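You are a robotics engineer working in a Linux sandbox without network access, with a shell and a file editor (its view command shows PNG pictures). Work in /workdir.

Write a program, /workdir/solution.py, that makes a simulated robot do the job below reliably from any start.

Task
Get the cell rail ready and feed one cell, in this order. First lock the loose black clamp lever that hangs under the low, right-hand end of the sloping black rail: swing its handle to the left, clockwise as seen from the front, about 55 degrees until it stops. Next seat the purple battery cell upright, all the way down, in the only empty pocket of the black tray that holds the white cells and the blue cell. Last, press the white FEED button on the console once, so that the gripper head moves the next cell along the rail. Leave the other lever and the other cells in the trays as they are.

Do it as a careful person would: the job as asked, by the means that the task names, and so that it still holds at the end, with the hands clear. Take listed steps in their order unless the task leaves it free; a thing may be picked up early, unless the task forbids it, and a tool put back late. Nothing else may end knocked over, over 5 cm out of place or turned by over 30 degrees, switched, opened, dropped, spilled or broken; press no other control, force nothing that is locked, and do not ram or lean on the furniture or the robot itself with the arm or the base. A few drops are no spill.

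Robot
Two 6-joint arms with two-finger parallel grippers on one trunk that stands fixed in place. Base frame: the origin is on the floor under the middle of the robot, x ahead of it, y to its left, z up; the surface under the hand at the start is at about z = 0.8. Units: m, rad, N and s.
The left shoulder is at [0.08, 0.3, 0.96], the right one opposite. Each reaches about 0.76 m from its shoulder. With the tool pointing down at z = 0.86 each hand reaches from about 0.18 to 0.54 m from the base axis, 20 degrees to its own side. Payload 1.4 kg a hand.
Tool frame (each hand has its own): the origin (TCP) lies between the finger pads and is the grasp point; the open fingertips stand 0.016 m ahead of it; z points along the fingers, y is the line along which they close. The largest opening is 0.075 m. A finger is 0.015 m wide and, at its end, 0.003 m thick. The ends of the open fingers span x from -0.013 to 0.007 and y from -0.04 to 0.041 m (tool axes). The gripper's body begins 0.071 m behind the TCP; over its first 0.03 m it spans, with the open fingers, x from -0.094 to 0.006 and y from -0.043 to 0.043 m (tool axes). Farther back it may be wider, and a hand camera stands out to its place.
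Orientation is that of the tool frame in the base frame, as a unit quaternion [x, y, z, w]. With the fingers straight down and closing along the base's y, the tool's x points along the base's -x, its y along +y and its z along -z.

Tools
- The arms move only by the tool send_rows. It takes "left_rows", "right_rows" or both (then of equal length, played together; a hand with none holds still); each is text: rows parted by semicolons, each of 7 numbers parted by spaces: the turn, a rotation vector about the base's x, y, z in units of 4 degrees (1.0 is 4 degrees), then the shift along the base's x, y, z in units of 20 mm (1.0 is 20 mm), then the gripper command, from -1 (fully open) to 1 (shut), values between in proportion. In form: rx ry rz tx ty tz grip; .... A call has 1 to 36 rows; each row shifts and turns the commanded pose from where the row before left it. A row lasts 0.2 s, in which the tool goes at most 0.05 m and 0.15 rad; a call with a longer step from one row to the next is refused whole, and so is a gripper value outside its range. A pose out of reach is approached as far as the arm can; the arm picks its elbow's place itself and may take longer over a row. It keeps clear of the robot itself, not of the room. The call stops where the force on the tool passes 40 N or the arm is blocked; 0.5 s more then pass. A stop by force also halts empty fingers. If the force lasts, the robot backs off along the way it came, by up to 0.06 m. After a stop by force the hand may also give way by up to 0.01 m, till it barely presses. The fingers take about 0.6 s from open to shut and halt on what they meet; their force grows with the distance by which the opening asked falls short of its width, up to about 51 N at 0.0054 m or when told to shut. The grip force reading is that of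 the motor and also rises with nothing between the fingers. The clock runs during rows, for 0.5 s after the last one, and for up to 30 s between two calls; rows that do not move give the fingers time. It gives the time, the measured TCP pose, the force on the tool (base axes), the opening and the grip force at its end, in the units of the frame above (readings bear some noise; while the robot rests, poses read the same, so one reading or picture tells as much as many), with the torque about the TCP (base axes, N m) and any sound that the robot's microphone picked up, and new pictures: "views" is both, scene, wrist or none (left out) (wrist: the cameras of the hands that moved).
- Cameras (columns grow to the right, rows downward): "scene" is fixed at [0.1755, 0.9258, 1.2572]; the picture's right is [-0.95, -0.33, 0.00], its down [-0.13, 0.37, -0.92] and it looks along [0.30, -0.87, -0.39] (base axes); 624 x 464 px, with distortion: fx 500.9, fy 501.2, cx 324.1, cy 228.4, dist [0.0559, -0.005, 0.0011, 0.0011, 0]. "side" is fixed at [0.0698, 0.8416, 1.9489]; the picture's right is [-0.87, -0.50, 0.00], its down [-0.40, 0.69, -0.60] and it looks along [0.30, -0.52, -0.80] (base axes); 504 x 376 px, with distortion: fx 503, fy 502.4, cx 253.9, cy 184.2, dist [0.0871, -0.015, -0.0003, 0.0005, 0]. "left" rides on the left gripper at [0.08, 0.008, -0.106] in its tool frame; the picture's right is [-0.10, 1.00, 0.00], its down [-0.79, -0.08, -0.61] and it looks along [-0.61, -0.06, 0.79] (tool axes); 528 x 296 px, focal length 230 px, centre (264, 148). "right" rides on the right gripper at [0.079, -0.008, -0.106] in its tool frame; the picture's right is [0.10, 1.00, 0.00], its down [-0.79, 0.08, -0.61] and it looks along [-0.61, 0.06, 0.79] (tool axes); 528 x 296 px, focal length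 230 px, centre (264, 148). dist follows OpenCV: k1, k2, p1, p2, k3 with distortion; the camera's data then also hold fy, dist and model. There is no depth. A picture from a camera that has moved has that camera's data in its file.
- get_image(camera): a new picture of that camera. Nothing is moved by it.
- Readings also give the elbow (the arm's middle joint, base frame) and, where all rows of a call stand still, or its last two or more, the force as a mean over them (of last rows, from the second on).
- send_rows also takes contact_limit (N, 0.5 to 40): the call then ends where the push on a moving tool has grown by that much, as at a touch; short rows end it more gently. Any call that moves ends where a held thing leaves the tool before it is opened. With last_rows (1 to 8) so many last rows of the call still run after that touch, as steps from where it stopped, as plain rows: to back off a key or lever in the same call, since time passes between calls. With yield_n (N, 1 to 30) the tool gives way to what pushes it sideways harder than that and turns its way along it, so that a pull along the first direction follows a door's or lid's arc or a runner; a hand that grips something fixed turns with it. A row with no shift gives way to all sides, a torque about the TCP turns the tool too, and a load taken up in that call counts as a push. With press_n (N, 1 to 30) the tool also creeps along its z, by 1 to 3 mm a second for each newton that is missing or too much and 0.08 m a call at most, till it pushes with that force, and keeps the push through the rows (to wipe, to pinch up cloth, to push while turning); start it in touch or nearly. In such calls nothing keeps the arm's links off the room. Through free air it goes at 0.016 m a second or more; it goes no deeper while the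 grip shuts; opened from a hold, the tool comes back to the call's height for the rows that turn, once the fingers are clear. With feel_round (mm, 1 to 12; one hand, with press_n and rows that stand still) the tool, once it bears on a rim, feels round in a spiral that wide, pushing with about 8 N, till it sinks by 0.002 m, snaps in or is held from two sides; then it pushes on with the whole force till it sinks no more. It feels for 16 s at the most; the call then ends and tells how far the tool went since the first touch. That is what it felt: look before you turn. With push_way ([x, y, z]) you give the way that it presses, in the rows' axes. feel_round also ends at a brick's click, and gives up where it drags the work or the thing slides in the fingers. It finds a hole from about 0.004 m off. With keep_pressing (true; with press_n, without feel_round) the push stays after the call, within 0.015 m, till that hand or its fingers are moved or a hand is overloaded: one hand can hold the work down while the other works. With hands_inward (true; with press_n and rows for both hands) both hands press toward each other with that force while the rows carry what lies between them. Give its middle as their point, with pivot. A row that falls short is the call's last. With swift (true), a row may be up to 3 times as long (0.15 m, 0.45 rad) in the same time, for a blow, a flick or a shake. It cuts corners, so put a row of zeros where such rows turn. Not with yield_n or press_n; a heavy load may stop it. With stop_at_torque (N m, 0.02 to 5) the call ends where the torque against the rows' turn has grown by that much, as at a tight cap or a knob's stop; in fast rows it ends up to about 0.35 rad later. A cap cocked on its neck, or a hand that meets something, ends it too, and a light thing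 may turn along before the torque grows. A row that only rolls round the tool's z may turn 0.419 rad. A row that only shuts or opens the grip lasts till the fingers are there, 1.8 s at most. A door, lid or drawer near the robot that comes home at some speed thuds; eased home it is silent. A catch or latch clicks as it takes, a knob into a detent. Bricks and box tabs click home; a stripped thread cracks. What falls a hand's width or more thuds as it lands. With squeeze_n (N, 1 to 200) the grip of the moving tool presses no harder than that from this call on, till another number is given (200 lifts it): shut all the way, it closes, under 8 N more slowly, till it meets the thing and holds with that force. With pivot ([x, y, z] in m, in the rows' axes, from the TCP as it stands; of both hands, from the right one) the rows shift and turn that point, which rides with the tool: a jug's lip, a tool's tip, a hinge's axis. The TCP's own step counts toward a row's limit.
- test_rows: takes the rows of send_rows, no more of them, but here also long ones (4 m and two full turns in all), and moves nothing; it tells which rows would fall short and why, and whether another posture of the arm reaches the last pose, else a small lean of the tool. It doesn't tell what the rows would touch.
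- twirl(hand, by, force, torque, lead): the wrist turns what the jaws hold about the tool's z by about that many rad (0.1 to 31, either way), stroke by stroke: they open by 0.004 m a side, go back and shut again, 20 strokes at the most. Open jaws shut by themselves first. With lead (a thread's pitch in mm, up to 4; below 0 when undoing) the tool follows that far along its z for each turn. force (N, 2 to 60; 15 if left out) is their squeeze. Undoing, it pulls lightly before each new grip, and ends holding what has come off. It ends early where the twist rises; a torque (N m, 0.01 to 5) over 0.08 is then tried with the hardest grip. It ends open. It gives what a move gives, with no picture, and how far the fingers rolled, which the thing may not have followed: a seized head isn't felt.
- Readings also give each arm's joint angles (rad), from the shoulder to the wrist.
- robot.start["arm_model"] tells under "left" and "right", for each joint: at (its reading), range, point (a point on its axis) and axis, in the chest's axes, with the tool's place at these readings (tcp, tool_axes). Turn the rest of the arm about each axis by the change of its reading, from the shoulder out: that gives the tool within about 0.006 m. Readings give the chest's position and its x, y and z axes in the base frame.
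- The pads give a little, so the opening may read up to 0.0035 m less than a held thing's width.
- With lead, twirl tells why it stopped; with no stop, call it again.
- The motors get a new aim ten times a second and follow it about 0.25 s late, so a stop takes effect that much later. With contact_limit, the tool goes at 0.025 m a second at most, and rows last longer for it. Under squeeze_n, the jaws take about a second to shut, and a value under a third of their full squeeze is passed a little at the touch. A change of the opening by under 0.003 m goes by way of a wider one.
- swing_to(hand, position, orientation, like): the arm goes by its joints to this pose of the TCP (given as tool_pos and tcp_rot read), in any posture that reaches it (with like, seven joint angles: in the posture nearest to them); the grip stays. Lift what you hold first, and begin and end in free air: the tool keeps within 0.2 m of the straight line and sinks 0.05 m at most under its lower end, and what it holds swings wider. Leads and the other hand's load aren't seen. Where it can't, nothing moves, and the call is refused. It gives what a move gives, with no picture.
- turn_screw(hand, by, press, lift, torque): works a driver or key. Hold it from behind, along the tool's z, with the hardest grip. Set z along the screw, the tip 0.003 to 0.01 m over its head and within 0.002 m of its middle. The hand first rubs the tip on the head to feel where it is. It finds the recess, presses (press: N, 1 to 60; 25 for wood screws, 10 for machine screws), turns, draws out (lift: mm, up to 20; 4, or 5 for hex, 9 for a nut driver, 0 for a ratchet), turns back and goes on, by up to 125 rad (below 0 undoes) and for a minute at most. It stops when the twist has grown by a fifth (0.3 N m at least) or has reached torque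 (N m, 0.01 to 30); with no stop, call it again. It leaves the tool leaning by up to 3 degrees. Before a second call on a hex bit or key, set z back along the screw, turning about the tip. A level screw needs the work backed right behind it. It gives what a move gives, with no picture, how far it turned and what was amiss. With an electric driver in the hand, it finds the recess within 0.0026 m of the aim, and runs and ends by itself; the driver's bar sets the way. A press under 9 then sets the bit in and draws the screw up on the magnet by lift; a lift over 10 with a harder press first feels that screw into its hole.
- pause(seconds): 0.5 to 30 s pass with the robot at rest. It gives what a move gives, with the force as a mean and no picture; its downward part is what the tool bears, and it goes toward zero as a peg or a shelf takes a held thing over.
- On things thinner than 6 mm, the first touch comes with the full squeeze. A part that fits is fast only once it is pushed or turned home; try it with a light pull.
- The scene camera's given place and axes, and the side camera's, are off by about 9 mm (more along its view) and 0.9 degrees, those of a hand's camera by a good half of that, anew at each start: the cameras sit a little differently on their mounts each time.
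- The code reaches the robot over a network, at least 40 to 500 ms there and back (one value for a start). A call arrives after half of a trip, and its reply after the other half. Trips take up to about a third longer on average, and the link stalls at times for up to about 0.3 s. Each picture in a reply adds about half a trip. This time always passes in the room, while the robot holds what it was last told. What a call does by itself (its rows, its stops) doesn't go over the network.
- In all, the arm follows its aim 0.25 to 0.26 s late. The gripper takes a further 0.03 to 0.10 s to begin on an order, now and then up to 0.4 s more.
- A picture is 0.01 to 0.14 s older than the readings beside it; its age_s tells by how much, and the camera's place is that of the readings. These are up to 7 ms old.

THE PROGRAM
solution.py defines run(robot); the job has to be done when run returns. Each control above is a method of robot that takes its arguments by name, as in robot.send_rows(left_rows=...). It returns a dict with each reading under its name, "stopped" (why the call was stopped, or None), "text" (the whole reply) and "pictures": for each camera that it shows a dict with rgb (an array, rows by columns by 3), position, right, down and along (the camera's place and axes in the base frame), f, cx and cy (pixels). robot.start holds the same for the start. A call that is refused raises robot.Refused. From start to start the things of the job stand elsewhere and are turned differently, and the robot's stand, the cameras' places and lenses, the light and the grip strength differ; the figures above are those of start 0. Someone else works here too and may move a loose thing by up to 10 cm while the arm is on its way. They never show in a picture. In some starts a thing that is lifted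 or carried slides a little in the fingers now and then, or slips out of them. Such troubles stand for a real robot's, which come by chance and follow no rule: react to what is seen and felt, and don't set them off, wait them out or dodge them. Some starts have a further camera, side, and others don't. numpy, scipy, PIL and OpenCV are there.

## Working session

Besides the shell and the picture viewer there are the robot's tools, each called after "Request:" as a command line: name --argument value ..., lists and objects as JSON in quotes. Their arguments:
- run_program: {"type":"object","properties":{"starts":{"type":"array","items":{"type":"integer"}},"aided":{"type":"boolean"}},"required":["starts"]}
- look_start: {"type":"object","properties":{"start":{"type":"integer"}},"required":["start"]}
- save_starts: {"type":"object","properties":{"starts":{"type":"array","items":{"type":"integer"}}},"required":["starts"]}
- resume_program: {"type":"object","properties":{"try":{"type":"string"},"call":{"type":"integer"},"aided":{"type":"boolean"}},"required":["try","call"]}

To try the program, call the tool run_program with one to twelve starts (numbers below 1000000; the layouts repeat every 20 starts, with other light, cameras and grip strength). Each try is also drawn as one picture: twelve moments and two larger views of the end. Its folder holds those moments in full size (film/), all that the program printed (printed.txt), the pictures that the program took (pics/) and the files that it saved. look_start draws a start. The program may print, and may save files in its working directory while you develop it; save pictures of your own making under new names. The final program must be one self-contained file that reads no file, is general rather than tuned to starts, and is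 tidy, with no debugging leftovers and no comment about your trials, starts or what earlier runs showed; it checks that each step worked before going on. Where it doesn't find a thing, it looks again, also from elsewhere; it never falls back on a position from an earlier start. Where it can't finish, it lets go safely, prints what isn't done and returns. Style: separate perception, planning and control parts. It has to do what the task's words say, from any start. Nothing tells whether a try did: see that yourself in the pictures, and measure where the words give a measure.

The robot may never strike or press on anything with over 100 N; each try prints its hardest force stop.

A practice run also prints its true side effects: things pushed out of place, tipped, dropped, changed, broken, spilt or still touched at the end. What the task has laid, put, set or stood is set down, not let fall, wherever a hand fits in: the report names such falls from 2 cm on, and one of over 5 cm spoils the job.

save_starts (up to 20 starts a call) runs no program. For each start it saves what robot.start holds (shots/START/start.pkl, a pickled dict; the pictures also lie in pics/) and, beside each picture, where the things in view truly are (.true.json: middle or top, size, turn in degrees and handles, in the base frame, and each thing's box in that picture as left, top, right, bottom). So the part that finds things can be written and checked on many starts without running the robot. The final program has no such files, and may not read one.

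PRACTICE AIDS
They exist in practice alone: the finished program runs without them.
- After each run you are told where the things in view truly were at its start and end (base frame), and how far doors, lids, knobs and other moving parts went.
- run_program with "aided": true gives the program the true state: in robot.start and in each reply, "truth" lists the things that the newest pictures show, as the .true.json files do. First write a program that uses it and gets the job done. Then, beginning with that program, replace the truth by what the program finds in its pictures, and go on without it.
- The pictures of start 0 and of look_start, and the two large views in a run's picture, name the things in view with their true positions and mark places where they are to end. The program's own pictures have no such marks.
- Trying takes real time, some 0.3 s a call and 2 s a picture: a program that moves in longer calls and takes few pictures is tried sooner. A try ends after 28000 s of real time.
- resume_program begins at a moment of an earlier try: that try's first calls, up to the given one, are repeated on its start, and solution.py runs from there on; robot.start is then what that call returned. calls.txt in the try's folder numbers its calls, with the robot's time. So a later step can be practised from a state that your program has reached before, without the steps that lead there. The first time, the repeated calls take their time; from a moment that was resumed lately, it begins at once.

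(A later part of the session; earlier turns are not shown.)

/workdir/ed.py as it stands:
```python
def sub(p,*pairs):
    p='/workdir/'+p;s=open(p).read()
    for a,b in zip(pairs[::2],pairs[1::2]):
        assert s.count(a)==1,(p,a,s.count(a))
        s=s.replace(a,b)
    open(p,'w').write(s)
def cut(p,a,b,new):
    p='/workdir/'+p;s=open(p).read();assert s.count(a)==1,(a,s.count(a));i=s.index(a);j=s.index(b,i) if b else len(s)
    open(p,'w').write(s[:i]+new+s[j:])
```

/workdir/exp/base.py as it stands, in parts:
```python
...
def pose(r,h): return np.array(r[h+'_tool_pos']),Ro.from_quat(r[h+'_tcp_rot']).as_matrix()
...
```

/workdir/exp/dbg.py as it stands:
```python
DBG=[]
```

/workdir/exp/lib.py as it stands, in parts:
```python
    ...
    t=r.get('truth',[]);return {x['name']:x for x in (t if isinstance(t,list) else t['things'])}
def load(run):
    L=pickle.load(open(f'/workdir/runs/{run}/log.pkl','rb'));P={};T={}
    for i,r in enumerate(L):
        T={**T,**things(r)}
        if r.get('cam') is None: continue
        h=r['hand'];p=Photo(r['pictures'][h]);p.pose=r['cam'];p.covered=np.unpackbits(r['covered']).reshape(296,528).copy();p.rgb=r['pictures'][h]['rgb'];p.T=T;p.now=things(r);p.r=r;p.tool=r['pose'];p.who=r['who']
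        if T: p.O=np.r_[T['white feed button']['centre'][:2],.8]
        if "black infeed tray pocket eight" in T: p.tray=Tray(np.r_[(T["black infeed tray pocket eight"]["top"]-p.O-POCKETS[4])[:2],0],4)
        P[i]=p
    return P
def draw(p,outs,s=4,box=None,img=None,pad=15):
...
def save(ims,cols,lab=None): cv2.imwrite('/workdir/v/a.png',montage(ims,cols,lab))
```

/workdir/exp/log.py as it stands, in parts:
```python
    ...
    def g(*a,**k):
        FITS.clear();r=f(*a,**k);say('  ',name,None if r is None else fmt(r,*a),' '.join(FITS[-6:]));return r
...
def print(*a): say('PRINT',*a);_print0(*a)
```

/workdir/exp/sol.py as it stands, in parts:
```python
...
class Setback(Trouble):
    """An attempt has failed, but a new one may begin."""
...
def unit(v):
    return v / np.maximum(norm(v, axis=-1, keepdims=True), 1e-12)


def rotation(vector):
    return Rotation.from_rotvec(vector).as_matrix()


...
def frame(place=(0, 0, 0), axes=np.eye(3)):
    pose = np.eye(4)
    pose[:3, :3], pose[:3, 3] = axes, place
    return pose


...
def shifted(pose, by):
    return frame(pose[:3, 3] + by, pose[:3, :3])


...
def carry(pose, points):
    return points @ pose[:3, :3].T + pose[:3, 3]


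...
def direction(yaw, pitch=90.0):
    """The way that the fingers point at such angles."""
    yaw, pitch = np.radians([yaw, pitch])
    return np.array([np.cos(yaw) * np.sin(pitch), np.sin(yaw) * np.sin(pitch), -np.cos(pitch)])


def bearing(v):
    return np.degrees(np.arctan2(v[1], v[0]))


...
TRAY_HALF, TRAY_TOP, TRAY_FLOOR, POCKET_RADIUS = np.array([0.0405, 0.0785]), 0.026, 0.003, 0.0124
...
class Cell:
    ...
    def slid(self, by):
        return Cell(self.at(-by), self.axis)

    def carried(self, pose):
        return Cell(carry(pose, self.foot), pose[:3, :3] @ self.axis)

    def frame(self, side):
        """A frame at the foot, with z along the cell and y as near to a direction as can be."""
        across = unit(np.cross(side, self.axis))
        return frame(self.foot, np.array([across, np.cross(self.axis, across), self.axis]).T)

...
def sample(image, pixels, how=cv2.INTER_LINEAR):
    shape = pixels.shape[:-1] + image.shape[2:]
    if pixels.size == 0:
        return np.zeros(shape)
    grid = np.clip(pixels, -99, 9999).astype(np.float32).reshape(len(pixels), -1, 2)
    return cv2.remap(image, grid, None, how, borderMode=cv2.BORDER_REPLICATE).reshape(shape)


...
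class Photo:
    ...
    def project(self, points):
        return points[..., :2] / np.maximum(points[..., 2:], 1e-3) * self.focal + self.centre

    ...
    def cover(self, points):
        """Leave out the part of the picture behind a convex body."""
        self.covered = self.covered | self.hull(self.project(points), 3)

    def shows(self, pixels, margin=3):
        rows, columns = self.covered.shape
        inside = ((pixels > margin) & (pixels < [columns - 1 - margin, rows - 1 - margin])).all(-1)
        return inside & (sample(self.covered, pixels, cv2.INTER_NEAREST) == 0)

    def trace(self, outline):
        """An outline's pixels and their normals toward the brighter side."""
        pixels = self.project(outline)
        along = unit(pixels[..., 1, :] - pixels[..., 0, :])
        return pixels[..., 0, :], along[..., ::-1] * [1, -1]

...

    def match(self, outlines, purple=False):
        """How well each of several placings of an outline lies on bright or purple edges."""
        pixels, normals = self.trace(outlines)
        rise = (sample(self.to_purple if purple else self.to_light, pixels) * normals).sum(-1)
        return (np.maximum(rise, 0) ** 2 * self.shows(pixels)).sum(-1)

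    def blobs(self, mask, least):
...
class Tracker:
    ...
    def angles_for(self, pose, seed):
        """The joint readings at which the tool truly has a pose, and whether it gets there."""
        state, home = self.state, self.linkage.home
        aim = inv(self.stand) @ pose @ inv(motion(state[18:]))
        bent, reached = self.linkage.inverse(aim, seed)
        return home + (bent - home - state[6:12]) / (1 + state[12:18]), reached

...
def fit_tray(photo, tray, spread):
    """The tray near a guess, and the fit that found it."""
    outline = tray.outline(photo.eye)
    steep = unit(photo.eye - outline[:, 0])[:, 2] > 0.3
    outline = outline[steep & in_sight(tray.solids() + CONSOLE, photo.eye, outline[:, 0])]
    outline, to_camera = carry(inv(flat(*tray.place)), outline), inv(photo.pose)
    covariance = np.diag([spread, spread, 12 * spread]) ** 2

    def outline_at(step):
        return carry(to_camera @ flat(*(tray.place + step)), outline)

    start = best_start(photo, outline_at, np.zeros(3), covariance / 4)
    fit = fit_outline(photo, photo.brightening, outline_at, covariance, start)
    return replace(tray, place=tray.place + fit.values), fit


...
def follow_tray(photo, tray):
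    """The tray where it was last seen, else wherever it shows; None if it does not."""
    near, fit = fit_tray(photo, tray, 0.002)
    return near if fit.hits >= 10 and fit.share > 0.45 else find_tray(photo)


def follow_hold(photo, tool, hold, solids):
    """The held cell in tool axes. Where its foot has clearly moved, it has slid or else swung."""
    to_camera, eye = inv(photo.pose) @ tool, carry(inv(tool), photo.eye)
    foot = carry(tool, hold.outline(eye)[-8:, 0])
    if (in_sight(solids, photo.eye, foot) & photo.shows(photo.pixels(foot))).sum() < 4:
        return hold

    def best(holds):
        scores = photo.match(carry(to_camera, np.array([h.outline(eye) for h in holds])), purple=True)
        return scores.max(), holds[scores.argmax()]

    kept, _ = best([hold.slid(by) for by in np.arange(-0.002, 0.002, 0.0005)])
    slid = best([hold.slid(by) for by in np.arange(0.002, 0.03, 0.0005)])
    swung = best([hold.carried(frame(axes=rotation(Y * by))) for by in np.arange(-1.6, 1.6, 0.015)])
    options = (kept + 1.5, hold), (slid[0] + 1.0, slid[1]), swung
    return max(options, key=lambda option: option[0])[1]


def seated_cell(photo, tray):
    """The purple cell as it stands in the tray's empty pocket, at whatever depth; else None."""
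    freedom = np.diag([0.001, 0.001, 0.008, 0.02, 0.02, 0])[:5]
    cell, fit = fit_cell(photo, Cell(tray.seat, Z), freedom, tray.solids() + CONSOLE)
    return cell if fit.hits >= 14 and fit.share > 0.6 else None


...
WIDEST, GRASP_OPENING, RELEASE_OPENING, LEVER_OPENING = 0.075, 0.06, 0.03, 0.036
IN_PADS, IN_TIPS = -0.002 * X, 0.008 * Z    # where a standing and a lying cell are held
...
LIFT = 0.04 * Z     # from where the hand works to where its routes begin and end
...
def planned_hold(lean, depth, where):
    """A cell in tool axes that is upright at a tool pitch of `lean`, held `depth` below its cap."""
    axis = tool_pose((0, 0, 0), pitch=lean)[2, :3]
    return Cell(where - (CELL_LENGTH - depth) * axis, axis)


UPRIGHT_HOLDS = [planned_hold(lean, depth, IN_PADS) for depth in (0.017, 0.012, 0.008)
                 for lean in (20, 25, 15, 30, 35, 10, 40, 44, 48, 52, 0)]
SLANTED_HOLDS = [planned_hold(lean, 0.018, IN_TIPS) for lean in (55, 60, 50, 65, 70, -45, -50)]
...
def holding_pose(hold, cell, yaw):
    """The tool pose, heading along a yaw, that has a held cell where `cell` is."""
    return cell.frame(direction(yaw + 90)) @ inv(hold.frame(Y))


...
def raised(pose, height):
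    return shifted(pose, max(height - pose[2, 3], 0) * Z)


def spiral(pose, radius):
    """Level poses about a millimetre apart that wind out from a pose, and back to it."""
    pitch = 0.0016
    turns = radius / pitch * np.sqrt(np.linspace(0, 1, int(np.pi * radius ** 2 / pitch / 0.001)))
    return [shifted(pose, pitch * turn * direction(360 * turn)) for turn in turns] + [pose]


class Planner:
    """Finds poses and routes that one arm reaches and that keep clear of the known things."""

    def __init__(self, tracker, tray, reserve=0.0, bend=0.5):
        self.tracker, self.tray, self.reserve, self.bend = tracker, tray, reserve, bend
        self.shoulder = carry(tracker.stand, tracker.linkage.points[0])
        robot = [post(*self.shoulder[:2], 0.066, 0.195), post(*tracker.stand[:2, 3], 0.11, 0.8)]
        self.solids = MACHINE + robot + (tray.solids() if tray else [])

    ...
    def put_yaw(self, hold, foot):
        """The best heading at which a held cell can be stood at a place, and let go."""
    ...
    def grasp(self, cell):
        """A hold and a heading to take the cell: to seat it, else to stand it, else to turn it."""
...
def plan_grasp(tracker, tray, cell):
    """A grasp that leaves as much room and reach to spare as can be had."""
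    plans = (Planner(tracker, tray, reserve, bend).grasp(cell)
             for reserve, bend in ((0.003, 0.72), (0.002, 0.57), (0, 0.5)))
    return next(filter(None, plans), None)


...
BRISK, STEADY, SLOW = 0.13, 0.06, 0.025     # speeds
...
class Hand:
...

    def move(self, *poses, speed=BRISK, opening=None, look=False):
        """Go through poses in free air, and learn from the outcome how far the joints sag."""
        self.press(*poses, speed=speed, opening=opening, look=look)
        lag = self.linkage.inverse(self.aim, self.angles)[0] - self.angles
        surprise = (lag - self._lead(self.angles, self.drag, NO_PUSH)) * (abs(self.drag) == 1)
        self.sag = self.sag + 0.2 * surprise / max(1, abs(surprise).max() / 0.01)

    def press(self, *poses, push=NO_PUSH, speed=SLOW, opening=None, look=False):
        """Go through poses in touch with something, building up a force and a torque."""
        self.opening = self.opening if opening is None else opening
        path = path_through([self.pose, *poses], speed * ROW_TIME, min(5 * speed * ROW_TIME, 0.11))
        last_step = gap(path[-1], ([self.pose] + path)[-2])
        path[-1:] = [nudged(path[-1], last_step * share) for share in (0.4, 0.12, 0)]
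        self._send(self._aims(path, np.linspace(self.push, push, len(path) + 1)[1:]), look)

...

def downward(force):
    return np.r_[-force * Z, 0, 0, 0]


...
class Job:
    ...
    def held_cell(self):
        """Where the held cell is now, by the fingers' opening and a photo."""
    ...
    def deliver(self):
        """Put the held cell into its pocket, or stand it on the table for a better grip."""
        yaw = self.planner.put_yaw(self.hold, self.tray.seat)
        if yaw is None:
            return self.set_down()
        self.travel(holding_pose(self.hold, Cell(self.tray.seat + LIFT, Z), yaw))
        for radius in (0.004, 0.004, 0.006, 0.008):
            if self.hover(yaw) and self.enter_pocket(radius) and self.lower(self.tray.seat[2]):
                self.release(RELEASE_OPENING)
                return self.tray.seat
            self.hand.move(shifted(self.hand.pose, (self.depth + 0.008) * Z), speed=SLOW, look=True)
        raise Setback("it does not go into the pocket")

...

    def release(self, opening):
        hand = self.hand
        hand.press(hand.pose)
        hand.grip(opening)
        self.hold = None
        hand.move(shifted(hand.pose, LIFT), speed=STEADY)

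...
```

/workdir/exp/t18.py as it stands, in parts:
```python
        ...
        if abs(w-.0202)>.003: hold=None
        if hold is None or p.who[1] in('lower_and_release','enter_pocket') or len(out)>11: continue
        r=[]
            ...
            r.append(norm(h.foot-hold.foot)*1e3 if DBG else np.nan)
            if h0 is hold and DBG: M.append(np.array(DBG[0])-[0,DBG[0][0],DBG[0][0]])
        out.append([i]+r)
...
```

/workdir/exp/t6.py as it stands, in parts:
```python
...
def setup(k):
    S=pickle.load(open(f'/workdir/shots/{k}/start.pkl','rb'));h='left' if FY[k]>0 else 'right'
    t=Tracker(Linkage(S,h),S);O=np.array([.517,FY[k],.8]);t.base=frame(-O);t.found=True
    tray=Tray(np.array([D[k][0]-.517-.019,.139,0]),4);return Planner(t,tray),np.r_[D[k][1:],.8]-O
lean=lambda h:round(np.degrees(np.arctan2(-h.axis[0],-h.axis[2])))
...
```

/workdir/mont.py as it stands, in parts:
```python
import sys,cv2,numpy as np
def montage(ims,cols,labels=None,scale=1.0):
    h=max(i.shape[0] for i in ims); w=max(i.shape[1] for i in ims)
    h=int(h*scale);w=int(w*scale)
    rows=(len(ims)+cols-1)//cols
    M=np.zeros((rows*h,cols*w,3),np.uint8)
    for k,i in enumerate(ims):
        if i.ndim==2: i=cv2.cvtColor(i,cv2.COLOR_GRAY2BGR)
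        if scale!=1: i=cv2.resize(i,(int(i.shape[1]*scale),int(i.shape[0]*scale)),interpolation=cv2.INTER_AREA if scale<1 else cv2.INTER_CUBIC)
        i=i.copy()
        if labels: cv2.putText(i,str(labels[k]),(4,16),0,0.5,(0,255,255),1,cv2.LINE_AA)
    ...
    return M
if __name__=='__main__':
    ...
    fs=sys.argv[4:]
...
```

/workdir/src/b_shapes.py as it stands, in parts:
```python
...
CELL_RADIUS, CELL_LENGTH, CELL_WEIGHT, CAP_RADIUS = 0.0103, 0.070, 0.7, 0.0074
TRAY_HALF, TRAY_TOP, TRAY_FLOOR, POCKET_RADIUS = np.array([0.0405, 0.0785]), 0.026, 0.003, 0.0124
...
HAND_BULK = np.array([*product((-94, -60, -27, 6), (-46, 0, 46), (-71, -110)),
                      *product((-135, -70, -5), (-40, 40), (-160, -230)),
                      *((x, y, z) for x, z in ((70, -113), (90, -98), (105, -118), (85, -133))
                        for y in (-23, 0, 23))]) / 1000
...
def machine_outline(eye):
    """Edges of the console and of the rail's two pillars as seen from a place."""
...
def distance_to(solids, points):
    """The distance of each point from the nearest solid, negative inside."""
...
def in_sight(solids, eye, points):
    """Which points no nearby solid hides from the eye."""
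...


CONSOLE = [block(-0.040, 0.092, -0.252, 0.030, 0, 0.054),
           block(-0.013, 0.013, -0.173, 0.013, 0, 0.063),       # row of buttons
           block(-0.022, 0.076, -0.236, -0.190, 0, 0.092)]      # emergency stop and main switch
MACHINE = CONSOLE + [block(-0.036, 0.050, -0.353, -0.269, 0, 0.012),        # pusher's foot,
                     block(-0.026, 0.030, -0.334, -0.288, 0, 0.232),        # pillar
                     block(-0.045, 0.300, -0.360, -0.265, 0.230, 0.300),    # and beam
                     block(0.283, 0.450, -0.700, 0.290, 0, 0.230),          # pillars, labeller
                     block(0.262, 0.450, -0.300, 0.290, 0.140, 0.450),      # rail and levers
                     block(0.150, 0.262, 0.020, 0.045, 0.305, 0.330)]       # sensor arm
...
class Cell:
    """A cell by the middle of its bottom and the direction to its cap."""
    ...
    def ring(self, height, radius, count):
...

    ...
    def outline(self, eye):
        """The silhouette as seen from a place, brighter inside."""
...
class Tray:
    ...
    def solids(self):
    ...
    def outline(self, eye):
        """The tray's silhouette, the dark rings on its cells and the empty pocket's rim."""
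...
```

View /workdir/v/a.png

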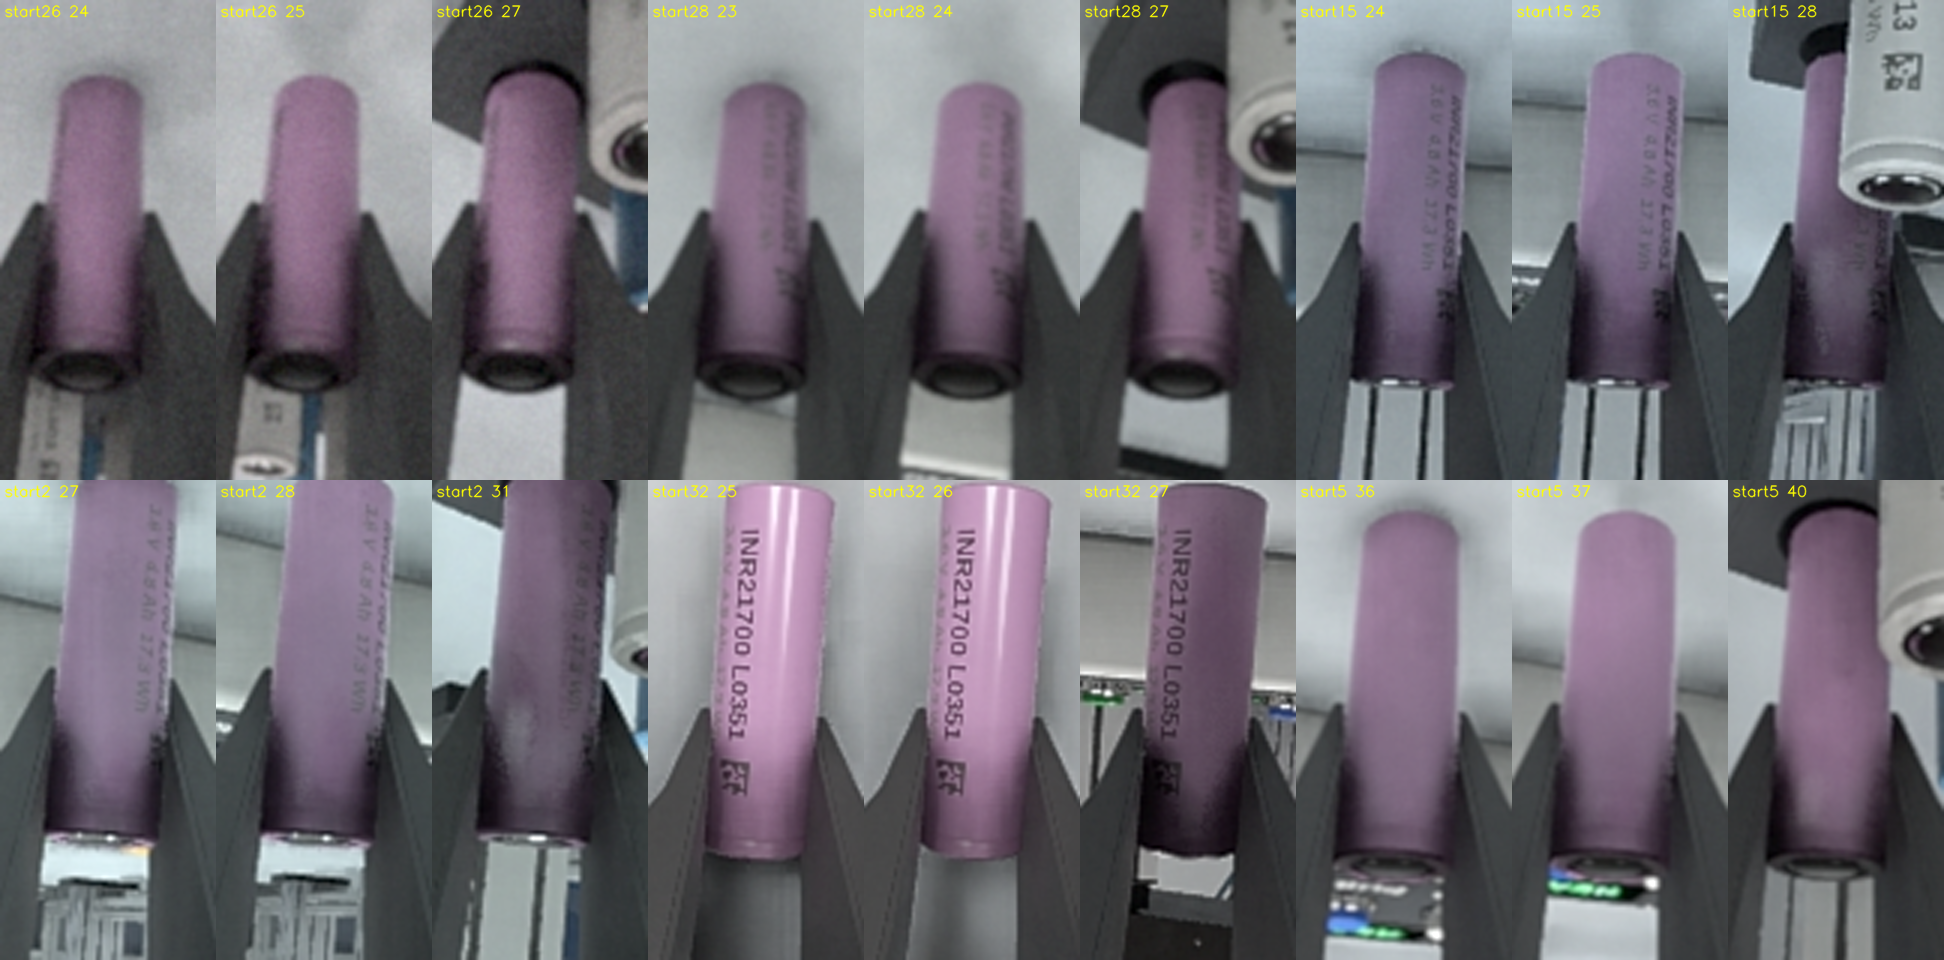

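```bash
cd /workdir && free -m | head -2; cat /sys/fs/cgroup/memory.max 2>/dev/null; df -h . | tail -1; du -sh runs; python3 - <<'E'
from ed import *
sub('exp/lib.py','def load(run):','def load(run,only=None):',"if r.get('cam') is None: continue","if r.get('cam') is None or (i>110 if only is None else i not in only): continue")
E
cd exp; timeout 100 python3 -c "
from lib import *
ims=[];lab=[]
for run,idx in (('014_start33',(29,31,33)),('014_start26',(17,))):
    P=load(run,idx)
    for i in idx:
        ims.append(cv2.resize((255*(P[i].rgb[...,::-1]/255.)**.8).astype(np.uint8),None,fx=1.7,fy=1.7,interpolation=cv2.INTER_CUBIC));lab.append(f'{run[4:]} {i}')
save(ims,2,lab)
"
```

```text
               total        used        free      shared  buff/cache   available
Mem:            3984         276        3796          13          71        3708
/dev/vda        252G  3.1G   79G   4% /
1.4G	runs
```

View /workdir/v/a.png

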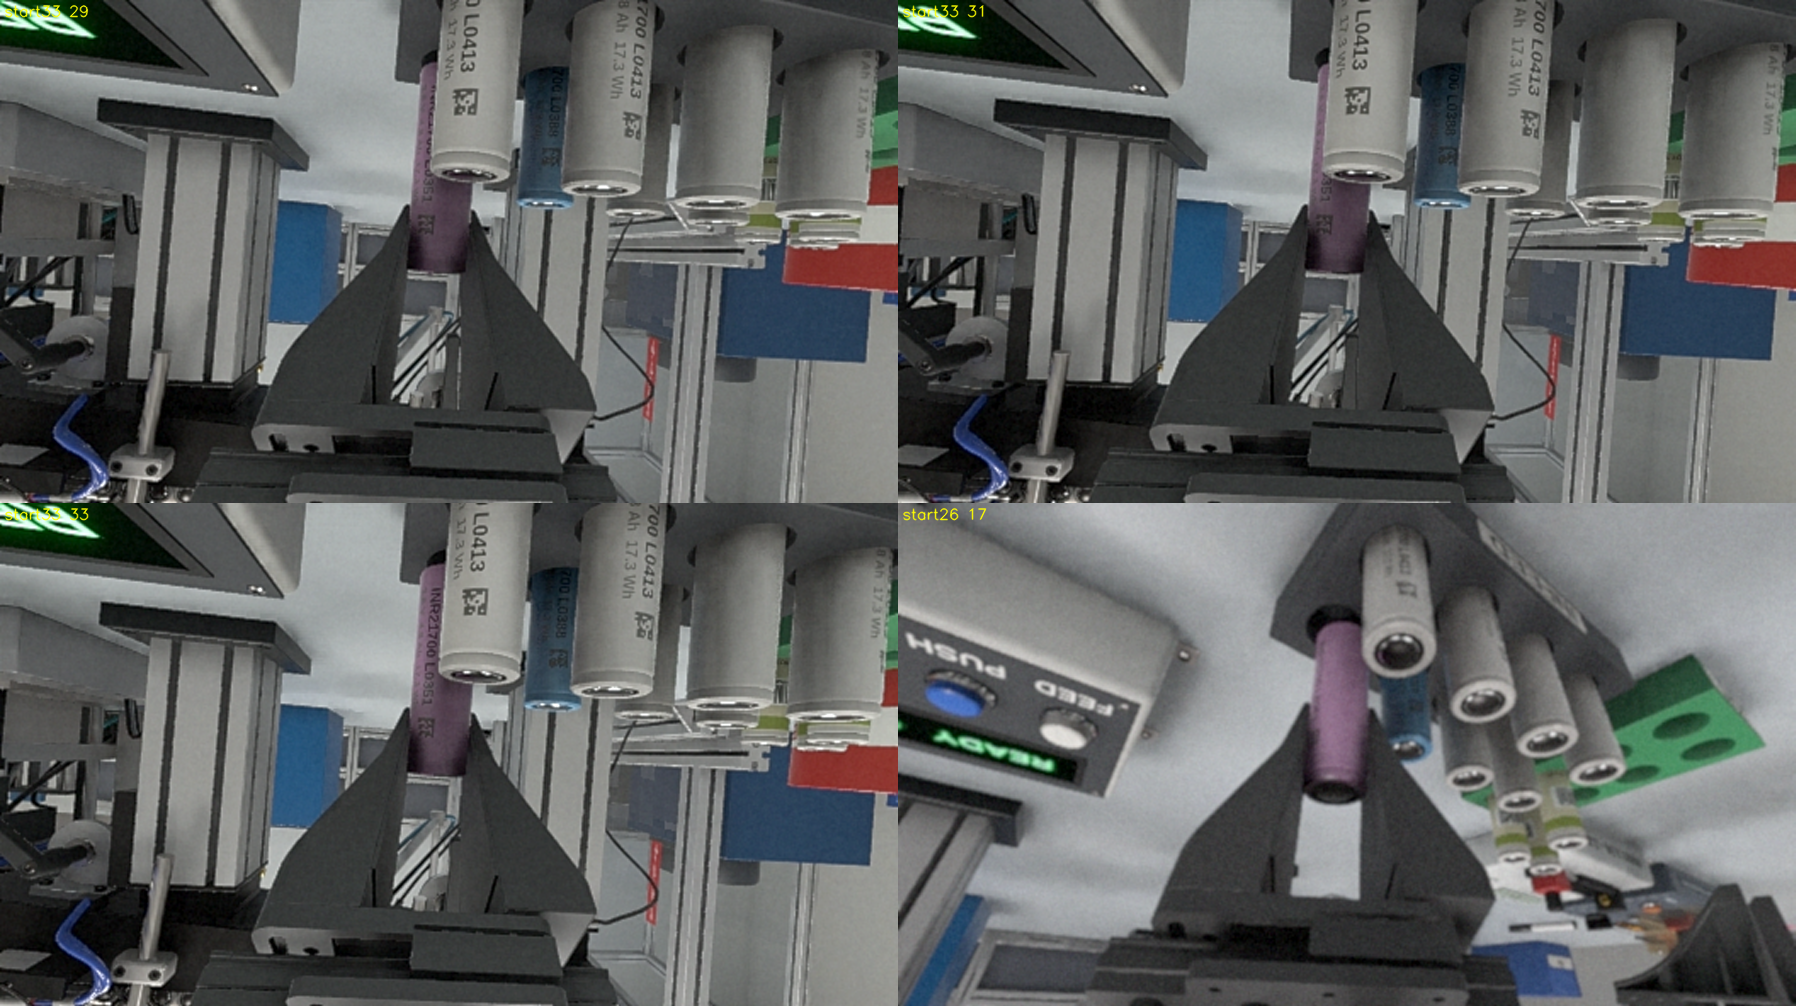

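```bash
cd /workdir/exp && cat > t20.py <<'E'
from t6 import *
for k in (2,5,7,13,14,15,16,18):
    P0,c=setup(k);s=''
    for res,bend in ((.003,.72),(.003,.6),(.002,.57),(.002,.5),(0,.5)):
        P=Planner(P0.tracker,P0.tray,res,bend);g=P.grasp(Cell(c,Z))
        y=g and P0.put_yaw(g[0],P.tray.seat)
        if y is None: s+=' | none';continue
        goal=Cell(P.tray.seat,Z);pose=holding_pose(g[0],goal,y);eye=(pose@P.tracker.mount)[:3,3]+TRAY_TOP*Z
        s+=f' | {lean(g[0])}/{70-1e3*norm(g[0].foot-[-.002,0,0]):.0f} y{y:.0f} s{in_sight(P.solids,eye,goal.ring(TRAY_TOP,CELL_RADIUS,8)).mean():.2f} q{P.tracker.angles_for(pose,P.tracker.linkage.home)[0][2]:.2f} r{distance_to(P.solids,carry(pose,HAND_BULK)).min()*1e3:.0f}'
    print(k,s)
E
python3 t20.py
```

```text
2  | 40/17 y30 s1.00 q0.97 r18 | 40/17 y30 s1.00 q0.97 r18 | 40/17 y30 s1.00 q0.97 r18 | 40/17 y30 s1.00 q0.97 r18 | 40/17 y30 s1.00 q0.97 r18
5  | 35/17 y24 s1.00 q0.92 r21 | 35/17 y24 s1.00 q0.92 r21 | 35/17 y24 s1.00 q0.92 r21 | 35/17 y24 s1.00 q0.92 r21 | 35/17 y24 s1.00 q0.92 r21
7  | 30/17 y25 s1.00 q0.94 r36 | 30/17 y25 s1.00 q0.94 r36 | 30/17 y25 s1.00 q0.94 r36 | 30/17 y25 s1.00 q0.94 r36 | 30/17 y25 s1.00 q0.94 r36
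13  | 52/8 y4 s0.25 q0.96 r19 | 48/8 y4 s0.25 q0.79 r21 | 48/12 y4 s0.25 q0.80 r20 | 48/12 y4 s0.25 q0.80 r20 | 44/12 y16 s0.50 q0.72 r11
14  | 40/17 y30 s1.00 q0.97 r18 | 40/17 y30 s1.00 q0.97 r18 | 40/17 y30 s1.00 q0.97 r18 | 40/17 y30 s1.00 q0.97 r18 | 40/17 y30 s1.00 q0.97 r18
15  | 40/17 y11 s0.50 q0.96 r18 | 40/17 y11 s0.50 q0.96 r18 | 40/17 y11 s0.50 q0.96 r18 | 40/17 y11 s0.50 q0.96 r18 | 40/17 y11 s0.50 q0.96 r18
16  | 35/17 y28 s1.00 q0.93 r21 | 35/17 y28 s1.00 q0.93 r21 | 35/17 y28 s1.00 q0.93 r21 | 35/17 y28 s1.00 q0.93 r21 | 35/17 y28 s1.00 q0.93 r21
18  | 30/17 y33 s1.00 q0.86 r32 | 30/17 y33 s1.00 q0.86 r32 | 30/17 y33 s1.00 q0.86 r32 | 30/17 y33 s1.00 q0.86 r32 | 30/17 y33 s1.00 q0.86 r32
```

```bash
cd /workdir/exp && cat > t21.py <<'E'
from t6 import *
for k in (13,15):
    P,c=setup(k)
    for l,d in product((35,40,44,48),(.012,.008)):
        h=planned_hold(l,d,IN_PADS);s=''
        for y in (12,16,20,24,28,32,40):
            goal=Cell(P.tray.seat,Z);pose=holding_pose(h,goal,y);eye=(pose@P.tracker.mount)[:3,3]+TRAY_TOP*Z
            q,ok=P.tracker.angles_for(shifted(pose,LIFT),P.tracker.linkage.home)
            s+=f' | y{y} s{in_sight(P.solids,eye,goal.ring(TRAY_TOP,CELL_RADIUS,8)).mean():.1f} q{q[2]:.2f} r{distance_to(P.solids,carry(pose,HAND_BULK)).min()*1e3:.0f}'
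        print(k,l,d,s)
print(P.tracker.linkage.low,P.tracker.linkage.high)
E
python3 t21.py
```

```text
13 35 0.012  | y12 s0.5 q0.15 r32 | y16 s0.5 q0.14 r28 | y20 s0.8 q0.14 r26 | y24 s1.0 q0.14 r26 | y28 s1.0 q0.14 r26 | y32 s1.0 q0.13 r26 | y40 s1.0 q0.13 r26
13 35 0.008  | y12 s0.5 q0.14 r35 | y16 s0.5 q0.14 r31 | y20 s0.8 q0.14 r30 | y24 s0.9 q0.13 r30 | y28 s1.0 q0.13 r30 | y32 s1.0 q0.13 r30 | y40 s1.0 q0.12 r30
13 40 0.012  | y12 s0.5 q0.20 r23 | y16 s0.5 q0.20 r17 | y20 s0.8 q0.03 r14 | y24 s0.9 q0.43 r14 | y28 s1.0 q0.03 r14 | y32 s1.0 q0.43 r14 | y40 s1.0 q0.17 r14
13 40 0.008  | y12 s0.5 q0.19 r26 | y16 s0.5 q0.19 r21 | y20 s0.8 q0.19 r18 | y24 s0.9 q0.03 r18 | y28 s1.0 q0.03 r18 | y32 s1.0 q0.03 r18 | y40 s1.0 q0.17 r18
13 44 0.012  | y12 s0.5 q0.44 r14 | y16 s0.5 q0.52 r11 | y20 s0.8 q0.56 r5 | y24 s0.9 q0.58 r5 | y28 s1.0 q0.59 r5 | y32 s1.0 q0.58 r5 | y40 s1.0 q0.52 r5
13 44 0.008  | y12 s0.5 q0.39 r18 | y16 s0.5 q0.48 r13 | y20 s0.8 q0.53 r9 | y24 s0.9 q0.56 r9 | y28 s1.0 q0.57 r9 | y32 s1.0 q0.56 r9 | y40 s1.0 q0.48 r9
13 48 0.012  | y12 s0.5 q0.77 r4 | y16 s0.5 q0.81 r4 | y20 s0.8 q0.83 r1 | y24 s0.9 q0.85 r-5 | y28 s1.0 q0.85 r-5 | y32 s1.0 q0.85 r-3 | y40 s1.0 q0.81 r-4
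13 48 0.008  | y12 s0.5 q0.75 r8 | y16 s0.5 q0.79 r8 | y20 s0.8 q0.82 r1 | y24 s0.9 q0.83 r-1 | y28 s1.0 q0.84 r-1 | y32 s1.0 q0.83 r-1 | y40 s1.0 q0.79 r-1
15 35 0.012  | y12 s0.5 q0.29 r32 | y16 s0.6 q0.36 r28 | y20 s0.8 q0.37 r26 | y24 s0.9 q0.34 r26 | y28 s1.0 q0.24 r26 | y32 s1.0 q0.33 r26 | y40 s1.0 q0.27 r21
15 35 0.008  | y12 s0.5 q0.19 r33 | y16 s0.6 q0.24 r31 | y20 s0.8 q0.24 r30 | y24 s0.9 q0.23 r30 | y28 s1.0 q0.32 r30 | y32 s1.0 q0.28 r27 | y40 s1.0 q0.03 r21
15 40 0.012  | y12 s0.5 q0.81 r23 | y16 s0.5 q0.82 r17 | y20 s0.8 q0.83 r14 | y24 s0.9 q0.82 r14 | y28 s1.0 q0.81 r14 | y32 s1.0 q0.78 r14 | y40 s1.0 q0.71 r14
15 40 0.008  | y12 s0.5 q0.80 r26 | y16 s0.5 q0.81 r21 | y20 s0.8 q0.81 r18 | y24 s0.9 q0.80 r18 | y28 s1.0 q0.79 r18 | y32 s1.0 q0.77 r18 | y40 s1.0 q0.69 r18
15 44 0.012  | y12 s0.5 q1.01 r14 | y16 s0.5 q1.02 r11 | y20 s0.8 q1.02 r5 | y24 s0.9 q1.01 r5 | y28 s1.0 q1.00 r5 | y32 s1.0 q0.98 r5 | y40 s1.0 q0.92 r5
15 44 0.008  | y12 s0.5 q0.99 r18 | y16 s0.5 q1.00 r13 | y20 s0.8 q1.01 r9 | y24 s0.9 q1.00 r9 | y28 s1.0 q0.99 r9 | y32 s1.0 q0.97 r9 | y40 s1.0 q0.91 r9
15 48 0.012  | y12 s0.5 q1.16 r4 | y16 s0.5 q1.17 r4 | y20 s0.8 q1.17 r1 | y24 s0.9 q1.16 r-5 | y28 s1.0 q1.15 r-3 | y32 s1.0 q1.14 r-3 | y40 s1.0 q1.08 r-3
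15 48 0.008  | y12 s0.5 q1.15 r8 | y16 s0.5 q1.16 r8 | y20 s0.8 q1.16 r1 | y24 s0.9 q1.15 r-1 | y28 s1.0 q1.14 r0 | y32 s1.0 q1.13 r-1 | y40 s1.0 q1.07 r0
[-2.6 -1.5  0.  -1.5  0.  -2.1] [3.  2.1 3.1 1.5 3.1 2.1]
```

```bash
cd /workdir && grep -n "grasp\|tray\|enter\|hover" runs/011_start33/out.txt | cut -c1-140 | tail -22; cd exp; timeout 100 python3 -c "
from lib import *
P=load('011_start33');print([(i,p.who[1]) for i,p in P.items()][-18:])
"
```

```text
21:grasp [-99.8  13.6  34.4] lean 48.00000000000001 yaw 33.15146971878263 0.056529553337075336
46:grasp [-112.   -52.7   34. ] lean 48.00000000000001 yaw 26.157325802395984 0.056529553337075336
64:grasp [-113.9  -52.    34.3] lean 48.00000000000001 yaw 26.40646263356303 0.056529553337075336
75:tray [111.9  82.1   3. ] miss [ 1.9 -0.2 -9.5]
76:51 move<hover<deliver 129.8 at [109.1  81.1  82.9] err [-1.1 -0.8 -5.2] [-0.2  0.6  0.1] lag [  1  -1 -13   7   3   0] w 20.1  
78:tray [111.4  81.6   3. ] miss [1.1 0.5 5.2]
79:52 move<hover<deliver 131.9 at [108.7  81.   81.8] err [-1.  -0.4 -6.2] [-0.   0.4 -0. ] lag [ 0 -7 -2 -1  1 -3] w 20.1  
81:tray [111.6  81.7   3. ] miss [1.6 0.5 6.2]
82:53 move<hover<deliver 133.9 at [109.4  81.1  87. ] err [-0.5 -0.4 -1.1] [-0.2  0.4  0.1] lag [ -1 -12  21 -19   3   2] w 20.1  
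84:tray [111.6  81.6   3. ] miss [0.9 0.6 1.1]
85:54 move<hover<deliver 135.6 at [110.9  81.7  88.5] err [1.1 0.3 0.5] [ 0. -0.  0.] lag [-1 -6 13 -6  1  0] w 20.1  
87:tray [111.7  81.8   3. ] miss [-0.9 -0.1 -0.5]
88:55 enter_pocket<deliver<seat_cell 137.7 at [110.3  81.   68.2] err [-0.5 -0.7 -2.8] [0.1 0.1 0.1] lag [  1   4 -22  17   0   1] w 20.1  
[(41, 'lower_and_release'), (45, 'move'), (46, 'move'), (47, 'move'), (48, 'pick_up'), (49, 'move'), (50, 'move'), (51, 'move'), (52, 'move'), (53, 'move'), (54, 'move'), (55, 'enter_pocket'), (56, 'lower_and_release'), (60, 'move'), (61, 'move'), (62, 'move'), (63, 'press_feed'), (65, 'move')]
```

```bash
cd /workdir/exp; timeout 100 python3 -c "
from lib import *
ims=[]
for run,idx in(('011_start33',(50,54,56)),('012_start15',(28,))):
  P=load(run,idx)
  for i in idx:
    p=P[i];o=p.tray.outline(p.eye);k=in_sight(p.tray.solids()+CONSOLE,p.eye,o[:,0]);st=unit(p.eye-o[:,0])[:,2]>.3
    print(i,p.eye*1e3,bearing(p.tool[:3,2]),distance_to(MACHINE,carry(p.tool,HAND_BULK)).min())
    ims.append(draw(p,[o[k&st],o[k&~st],machine_outline(p.eye)],2,(40,0,500,240)))
save(ims,2)
"
```

```text
50 [-26.1  67.7 108.3] 3.7361455180820133 0.04613567823938752
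54 [-23.4  67.6  99.6] 3.746693911426706 0.038224696337183756
56 [-23.5  68.1  68.1] 4.0207815314225215 0.018882772564413453
28 [-18.7  44.4 115.1] 11.29284546000483 0.02656281744203594
```

View /workdir/v/a.png

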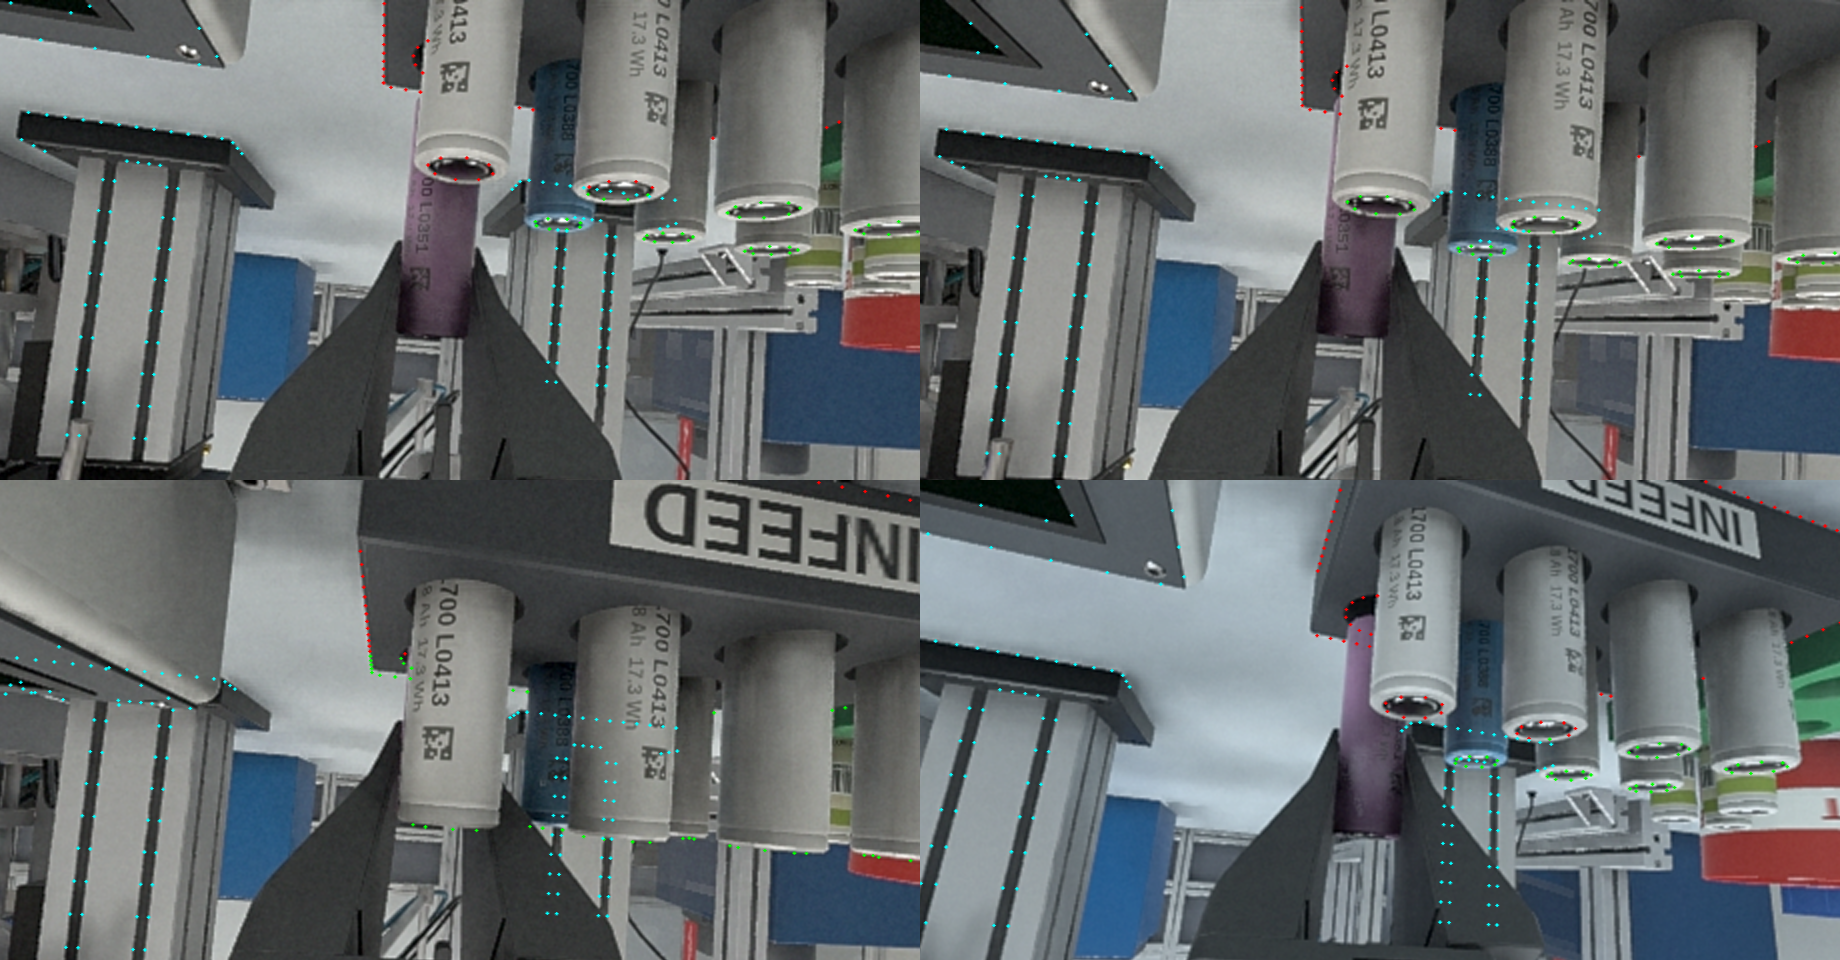

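```bash
cd /workdir && python3 - <<'E'
from ed import *
cut('src/e_planning.py','def spiral(','class Planner:','')
sub('src/e_planning.py','for lean in (20, 25, 15, 30, 35, 10, 40, 44, 48, 52, 0)]','for lean in (20, 25, 15, 30, 35, 10, 40, 44, 48, 0)]',
 '((0.003, 0.72), (0.002, 0.57), (0, 0.5))','((0.003, 0.7), (0.002, 0.55), (0, 0.4))','reserve=0.0, bend=0.5','reserve=0.0, bend=0.4')
sub('src/d_things.py','[:, 2] > 0.3\n','[:, 2] > 0.13\n')
cut('src/d_things.py','def follow_hold(','def seated_cell(','''def follow_hold(photo, tool, hold, solids):
    """The held cell in tool axes. Where it has clearly moved, it has slid down or else swung."""
    to_camera, eye = inv(photo.pose) @ tool, carry(inv(tool), photo.eye)
    shown = in_sight(solids, photo.eye, carry(tool, hold.outline(eye)[:, 0]))

    def best(holds, favour):
        outlines = carry(to_camera, np.array([other.outline(eye) for other in holds]))
        pixels = photo.project(outlines[:, :, 0])
        lengths = norm(pixels - np.roll(pixels, 1, 1), axis=2)
        scores = photo.match(outlines, photo.to_purple, shown * lengths)
        return scores.max() + favour, holds[scores.argmax()]

    kept, _ = best([hold.slid(by) for by in np.arange(-0.002, 0.003, 0.0005)], 8)
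    options = [(kept, hold), best([hold.slid(by) for by in np.arange(0.003, 0.03, 0.0005)], 6)]
    if shown.all():
        swings = np.arange(-1.3, 1.3, 0.015)
        options.append(best([hold.carried(frame(axes=rotation(Y * by))) for by in swings], 0))
    DBG.append([o[0] for o in options]+[0])
    return max(options, key=lambda option: option[0])[1]


''')
sub('src/c_photo.py','''    def match(self, outlines, purple=False):
        """How well each of several placings of an outline lies on bright or purple edges."""
        pixels, normals = self.trace(outlines)
        rise = (sample(self.to_purple if purple else self.to_light, pixels) * normals).sum(-1)
        return (np.maximum(rise, 0) ** 2 * self.shows(pixels)).sum(-1)
''','''    def match(self, outlines, edges=None, weights=1):
        """How well each of several placings of an outline lies on edges, by default bright ones."""
        pixels, normals = self.trace(outlines)
        rise = (sample(self.to_light if edges is None else edges, pixels) * normals).sum(-1)
        return (np.maximum(rise, 0) ** 2 * self.shows(pixels) * weights).sum(-1)
''')
sub('src/f_control.py','''    def move(self, *poses, speed=BRISK, opening=None, look=False):''','''    def move(self, *poses, speed=BRISK, opening=None, look=False, learning=0.2):''',
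'''        self.sag = self.sag + 0.2 * surprise / max(1, abs(surprise).max() / 0.01)
''','''        self.sag = self.sag + learning * surprise / max(1, abs(surprise).max() / 0.02)

    def settle_on(self, pose):
        """Come down to a pose, always by the same way, so that each try corrects the last."""
        high = shifted(pose, 0.014 * Z + 0.003 * pose[:3, 1])
        self.move(raised(self.pose, pose[2, 3] + 0.004), high, shifted(pose, 0.008 * Z), pose,
                  speed=SLOW, look=True, learning=0.9)
''')
cut('src/g_job.py','        for radius in (0.004,','    def release(','''        for ahead, left in POCKET_TRIES:
            offset = ahead * direction(yaw) + left * direction(yaw + 90)
            if self.hover(yaw, offset) and self.enter_pocket():
                self.lower(TRAY_FLOOR)
                self.release(RELEASE_OPENING)
                return self.tray.seat
        raise Setback("it does not go into the pocket")

    def hover(self, yaw, offset):
        """Bring the held cell upright just over the pocket, watching both; tells if it is there."""
        hand = self.hand
        for tolerance in (0, 0.0005, 0.0006, 0.0008, 0.001, 0.0015):
            cell = self.held_cell()
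            hand.photo.cover(carry(inv(hand.photo.pose), cell.outline(hand.photo.eye)[:, 0]))
            tray = follow_tray(hand.photo, self.tray)
            if tray is None:
                raise Setback("the tray is not where it was")
            self.tray = tray
            goal = Cell(tray.seat * [1, 1, 0] + offset + (TRAY_TOP + 0.005) * Z, Z)
            miss = goal.foot - cell.foot
            if norm(miss[:2]) < tolerance and abs(miss[2]) < 0.003 and cell.axis[2] > 0.999:
                return True
            hand.settle_on(holding_pose(self.hold, goal, yaw))
        return False

    def enter_pocket(self):
        """Lower the cell into the pocket's mouth; tells whether it went in or met the rim."""
        hand = self.hand
        height = self.hold.carried(hand.pose).lowest - TRAY_TOP
        hand.press(shifted(hand.pose, -(height + 0.012) * Z), look=True)
        return self.hold.carried(hand.pose).lowest < TRAY_TOP - 0.006

    def lower(self, level):
        """Press the held cell lightly down on a level."""
        height = self.hold.carried(self.hand.pose).lowest - level
        self.hand.press(shifted(self.hand.pose, -height * Z), push=downward(2), look=True)

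''')
sub('src/g_job.py','''def downward(force):''','''# Where the cell is aimed in turn, ahead and left of where the pocket seems to be.
POCKET_TRIES = np.array([(0, 0), (1.4, 0), (-1.4, 0), (0, 1.4), (0, -1.4), (3, 0), (-3, 0),
                         (5, 0), (-5, 0)]) / 1000


def downward(force):''')
sub('exp/t18.py','np.array(DBG[0])-[0,DBG[0][0],DBG[0][0]]','np.array(DBG[0][:3])-[8,DBG[0][0],DBG[0][0]]',"('lower_and_release','enter_pocket')","('lower_and_release','enter_pocket','lower','release')")
E
./build.sh exp/sol.py exp/dbg.py; cd exp;  time python3 t18.py ../runs/013_* ../runs/012_* ../runs/014_* ../runs/011_*
```

```text
013_start21 6 hid 0 med [0.  1.  1.  0.5 0.5] max [0. 4. 1. 1. 1.] score 47.5 [-7.1 -8.6]
013_start23 4 hid 0 med [0.  1.  1.  9.  0.7] max [ 0.   2.   2.  17.7  1.1] score 58.1 [-5.2 -8. ]
013_start26 12 hid 0 med [0.  2.  2.  2.5 2.5] max [ 0.   2.5  2.5 17.6  2.5] score 40.3 [-2.3 -4.6]
013_start27 12 hid 0 med [ 0.   0.5  0.5 15.9  0.8] max [ 0.   4.   1.  15.9  1.1] score 57.0 [-5.6 -9.2]
013_start28 10 hid 0 med [ 0.   0.8  0.8 16.7 18. ] max [ 0.   1.5  1.5 16.9 34.2] score 32.7 [-2.2 -6. ]
013_start29 5 hid 0 med [ 0.   1.   1.  16.8  0.5] max [ 0.   1.   1.  16.8 34.2] score 47.0 [-8.3 -8.3]
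013_start30 7 hid 0 med [0.  2.  2.  2.5 2.5] max [ 0.  4.  2. 17. 18.] score 35.6 [-4.1 -7.5]
013_start32 11 hid 0 med [0.  0.5 0.5 1.  1. ] max [0.  0.5 0.5 2.7 2.7] score 46.1 [-7.  -6.8]
012_start0 4 hid 0 med [0.  1.  1.  0.8 0.8] max [0. 1. 1. 1. 1.] score 50.7 [-9. -8.]
012_start15 8 hid 0 med [ 0.   0.5  0.5 15.4 20.8] max [ 0.   1.   1.  15.4 22. ] score 42.5 [-9.1 -7.7]
012_start17 5 hid 0 med [0.  0.5 0.5 1.  1. ] max [0. 1. 1. 1. 1.] score 56.3 [-7.1 -6.6]
012_start2 12 hid 0 med [0.  0.5 0.5 0.3 0.3] max [ 0.   4.   1.  14.8 21.6] score 44.1 [-11.5  -7.8]
012_start5 12 hid 0 med [0.  0.5 0.5 9.4 1. ] max [ 0.   1.   1.  17.  31.6] score 52.5 [-2.7 -5.6]
014_start26 12 hid 0 med [0.  0.5 0.5 1.8 1.8] max [ 0.   2.5  2.5 18.1  1.8] score 41.1 [-2.8 -5.1]
014_start27 12 hid 0 med [ 0.   0.5  0.5 15.4  1. ] max [ 0.   1.   1.  15.4 27.3] score 44.9 [-7.4 -6.3]
014_start33 12 hid 0 med [ 0.   1.5  1.5 18.1 18.8] max [ 0.   1.5  1.5 18.1 32.8] score 19.1 [-3.4 -7.8]
011_start33 12 hid 0 med [0.  0.5 0.5 0.4 0.4] max [ 0.   1.   1.  17.  17.7] score 42.4 [-4.4 -8.4]
011_start4 5 hid 0 med [0.  2.  2.  1.8 1.8] max [0.  4.  2.  1.8 1.8] score 43.9 [-4.4 -7.9]
real	0m44.712s
user	0m42.425s
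sys	0m1.757s
```

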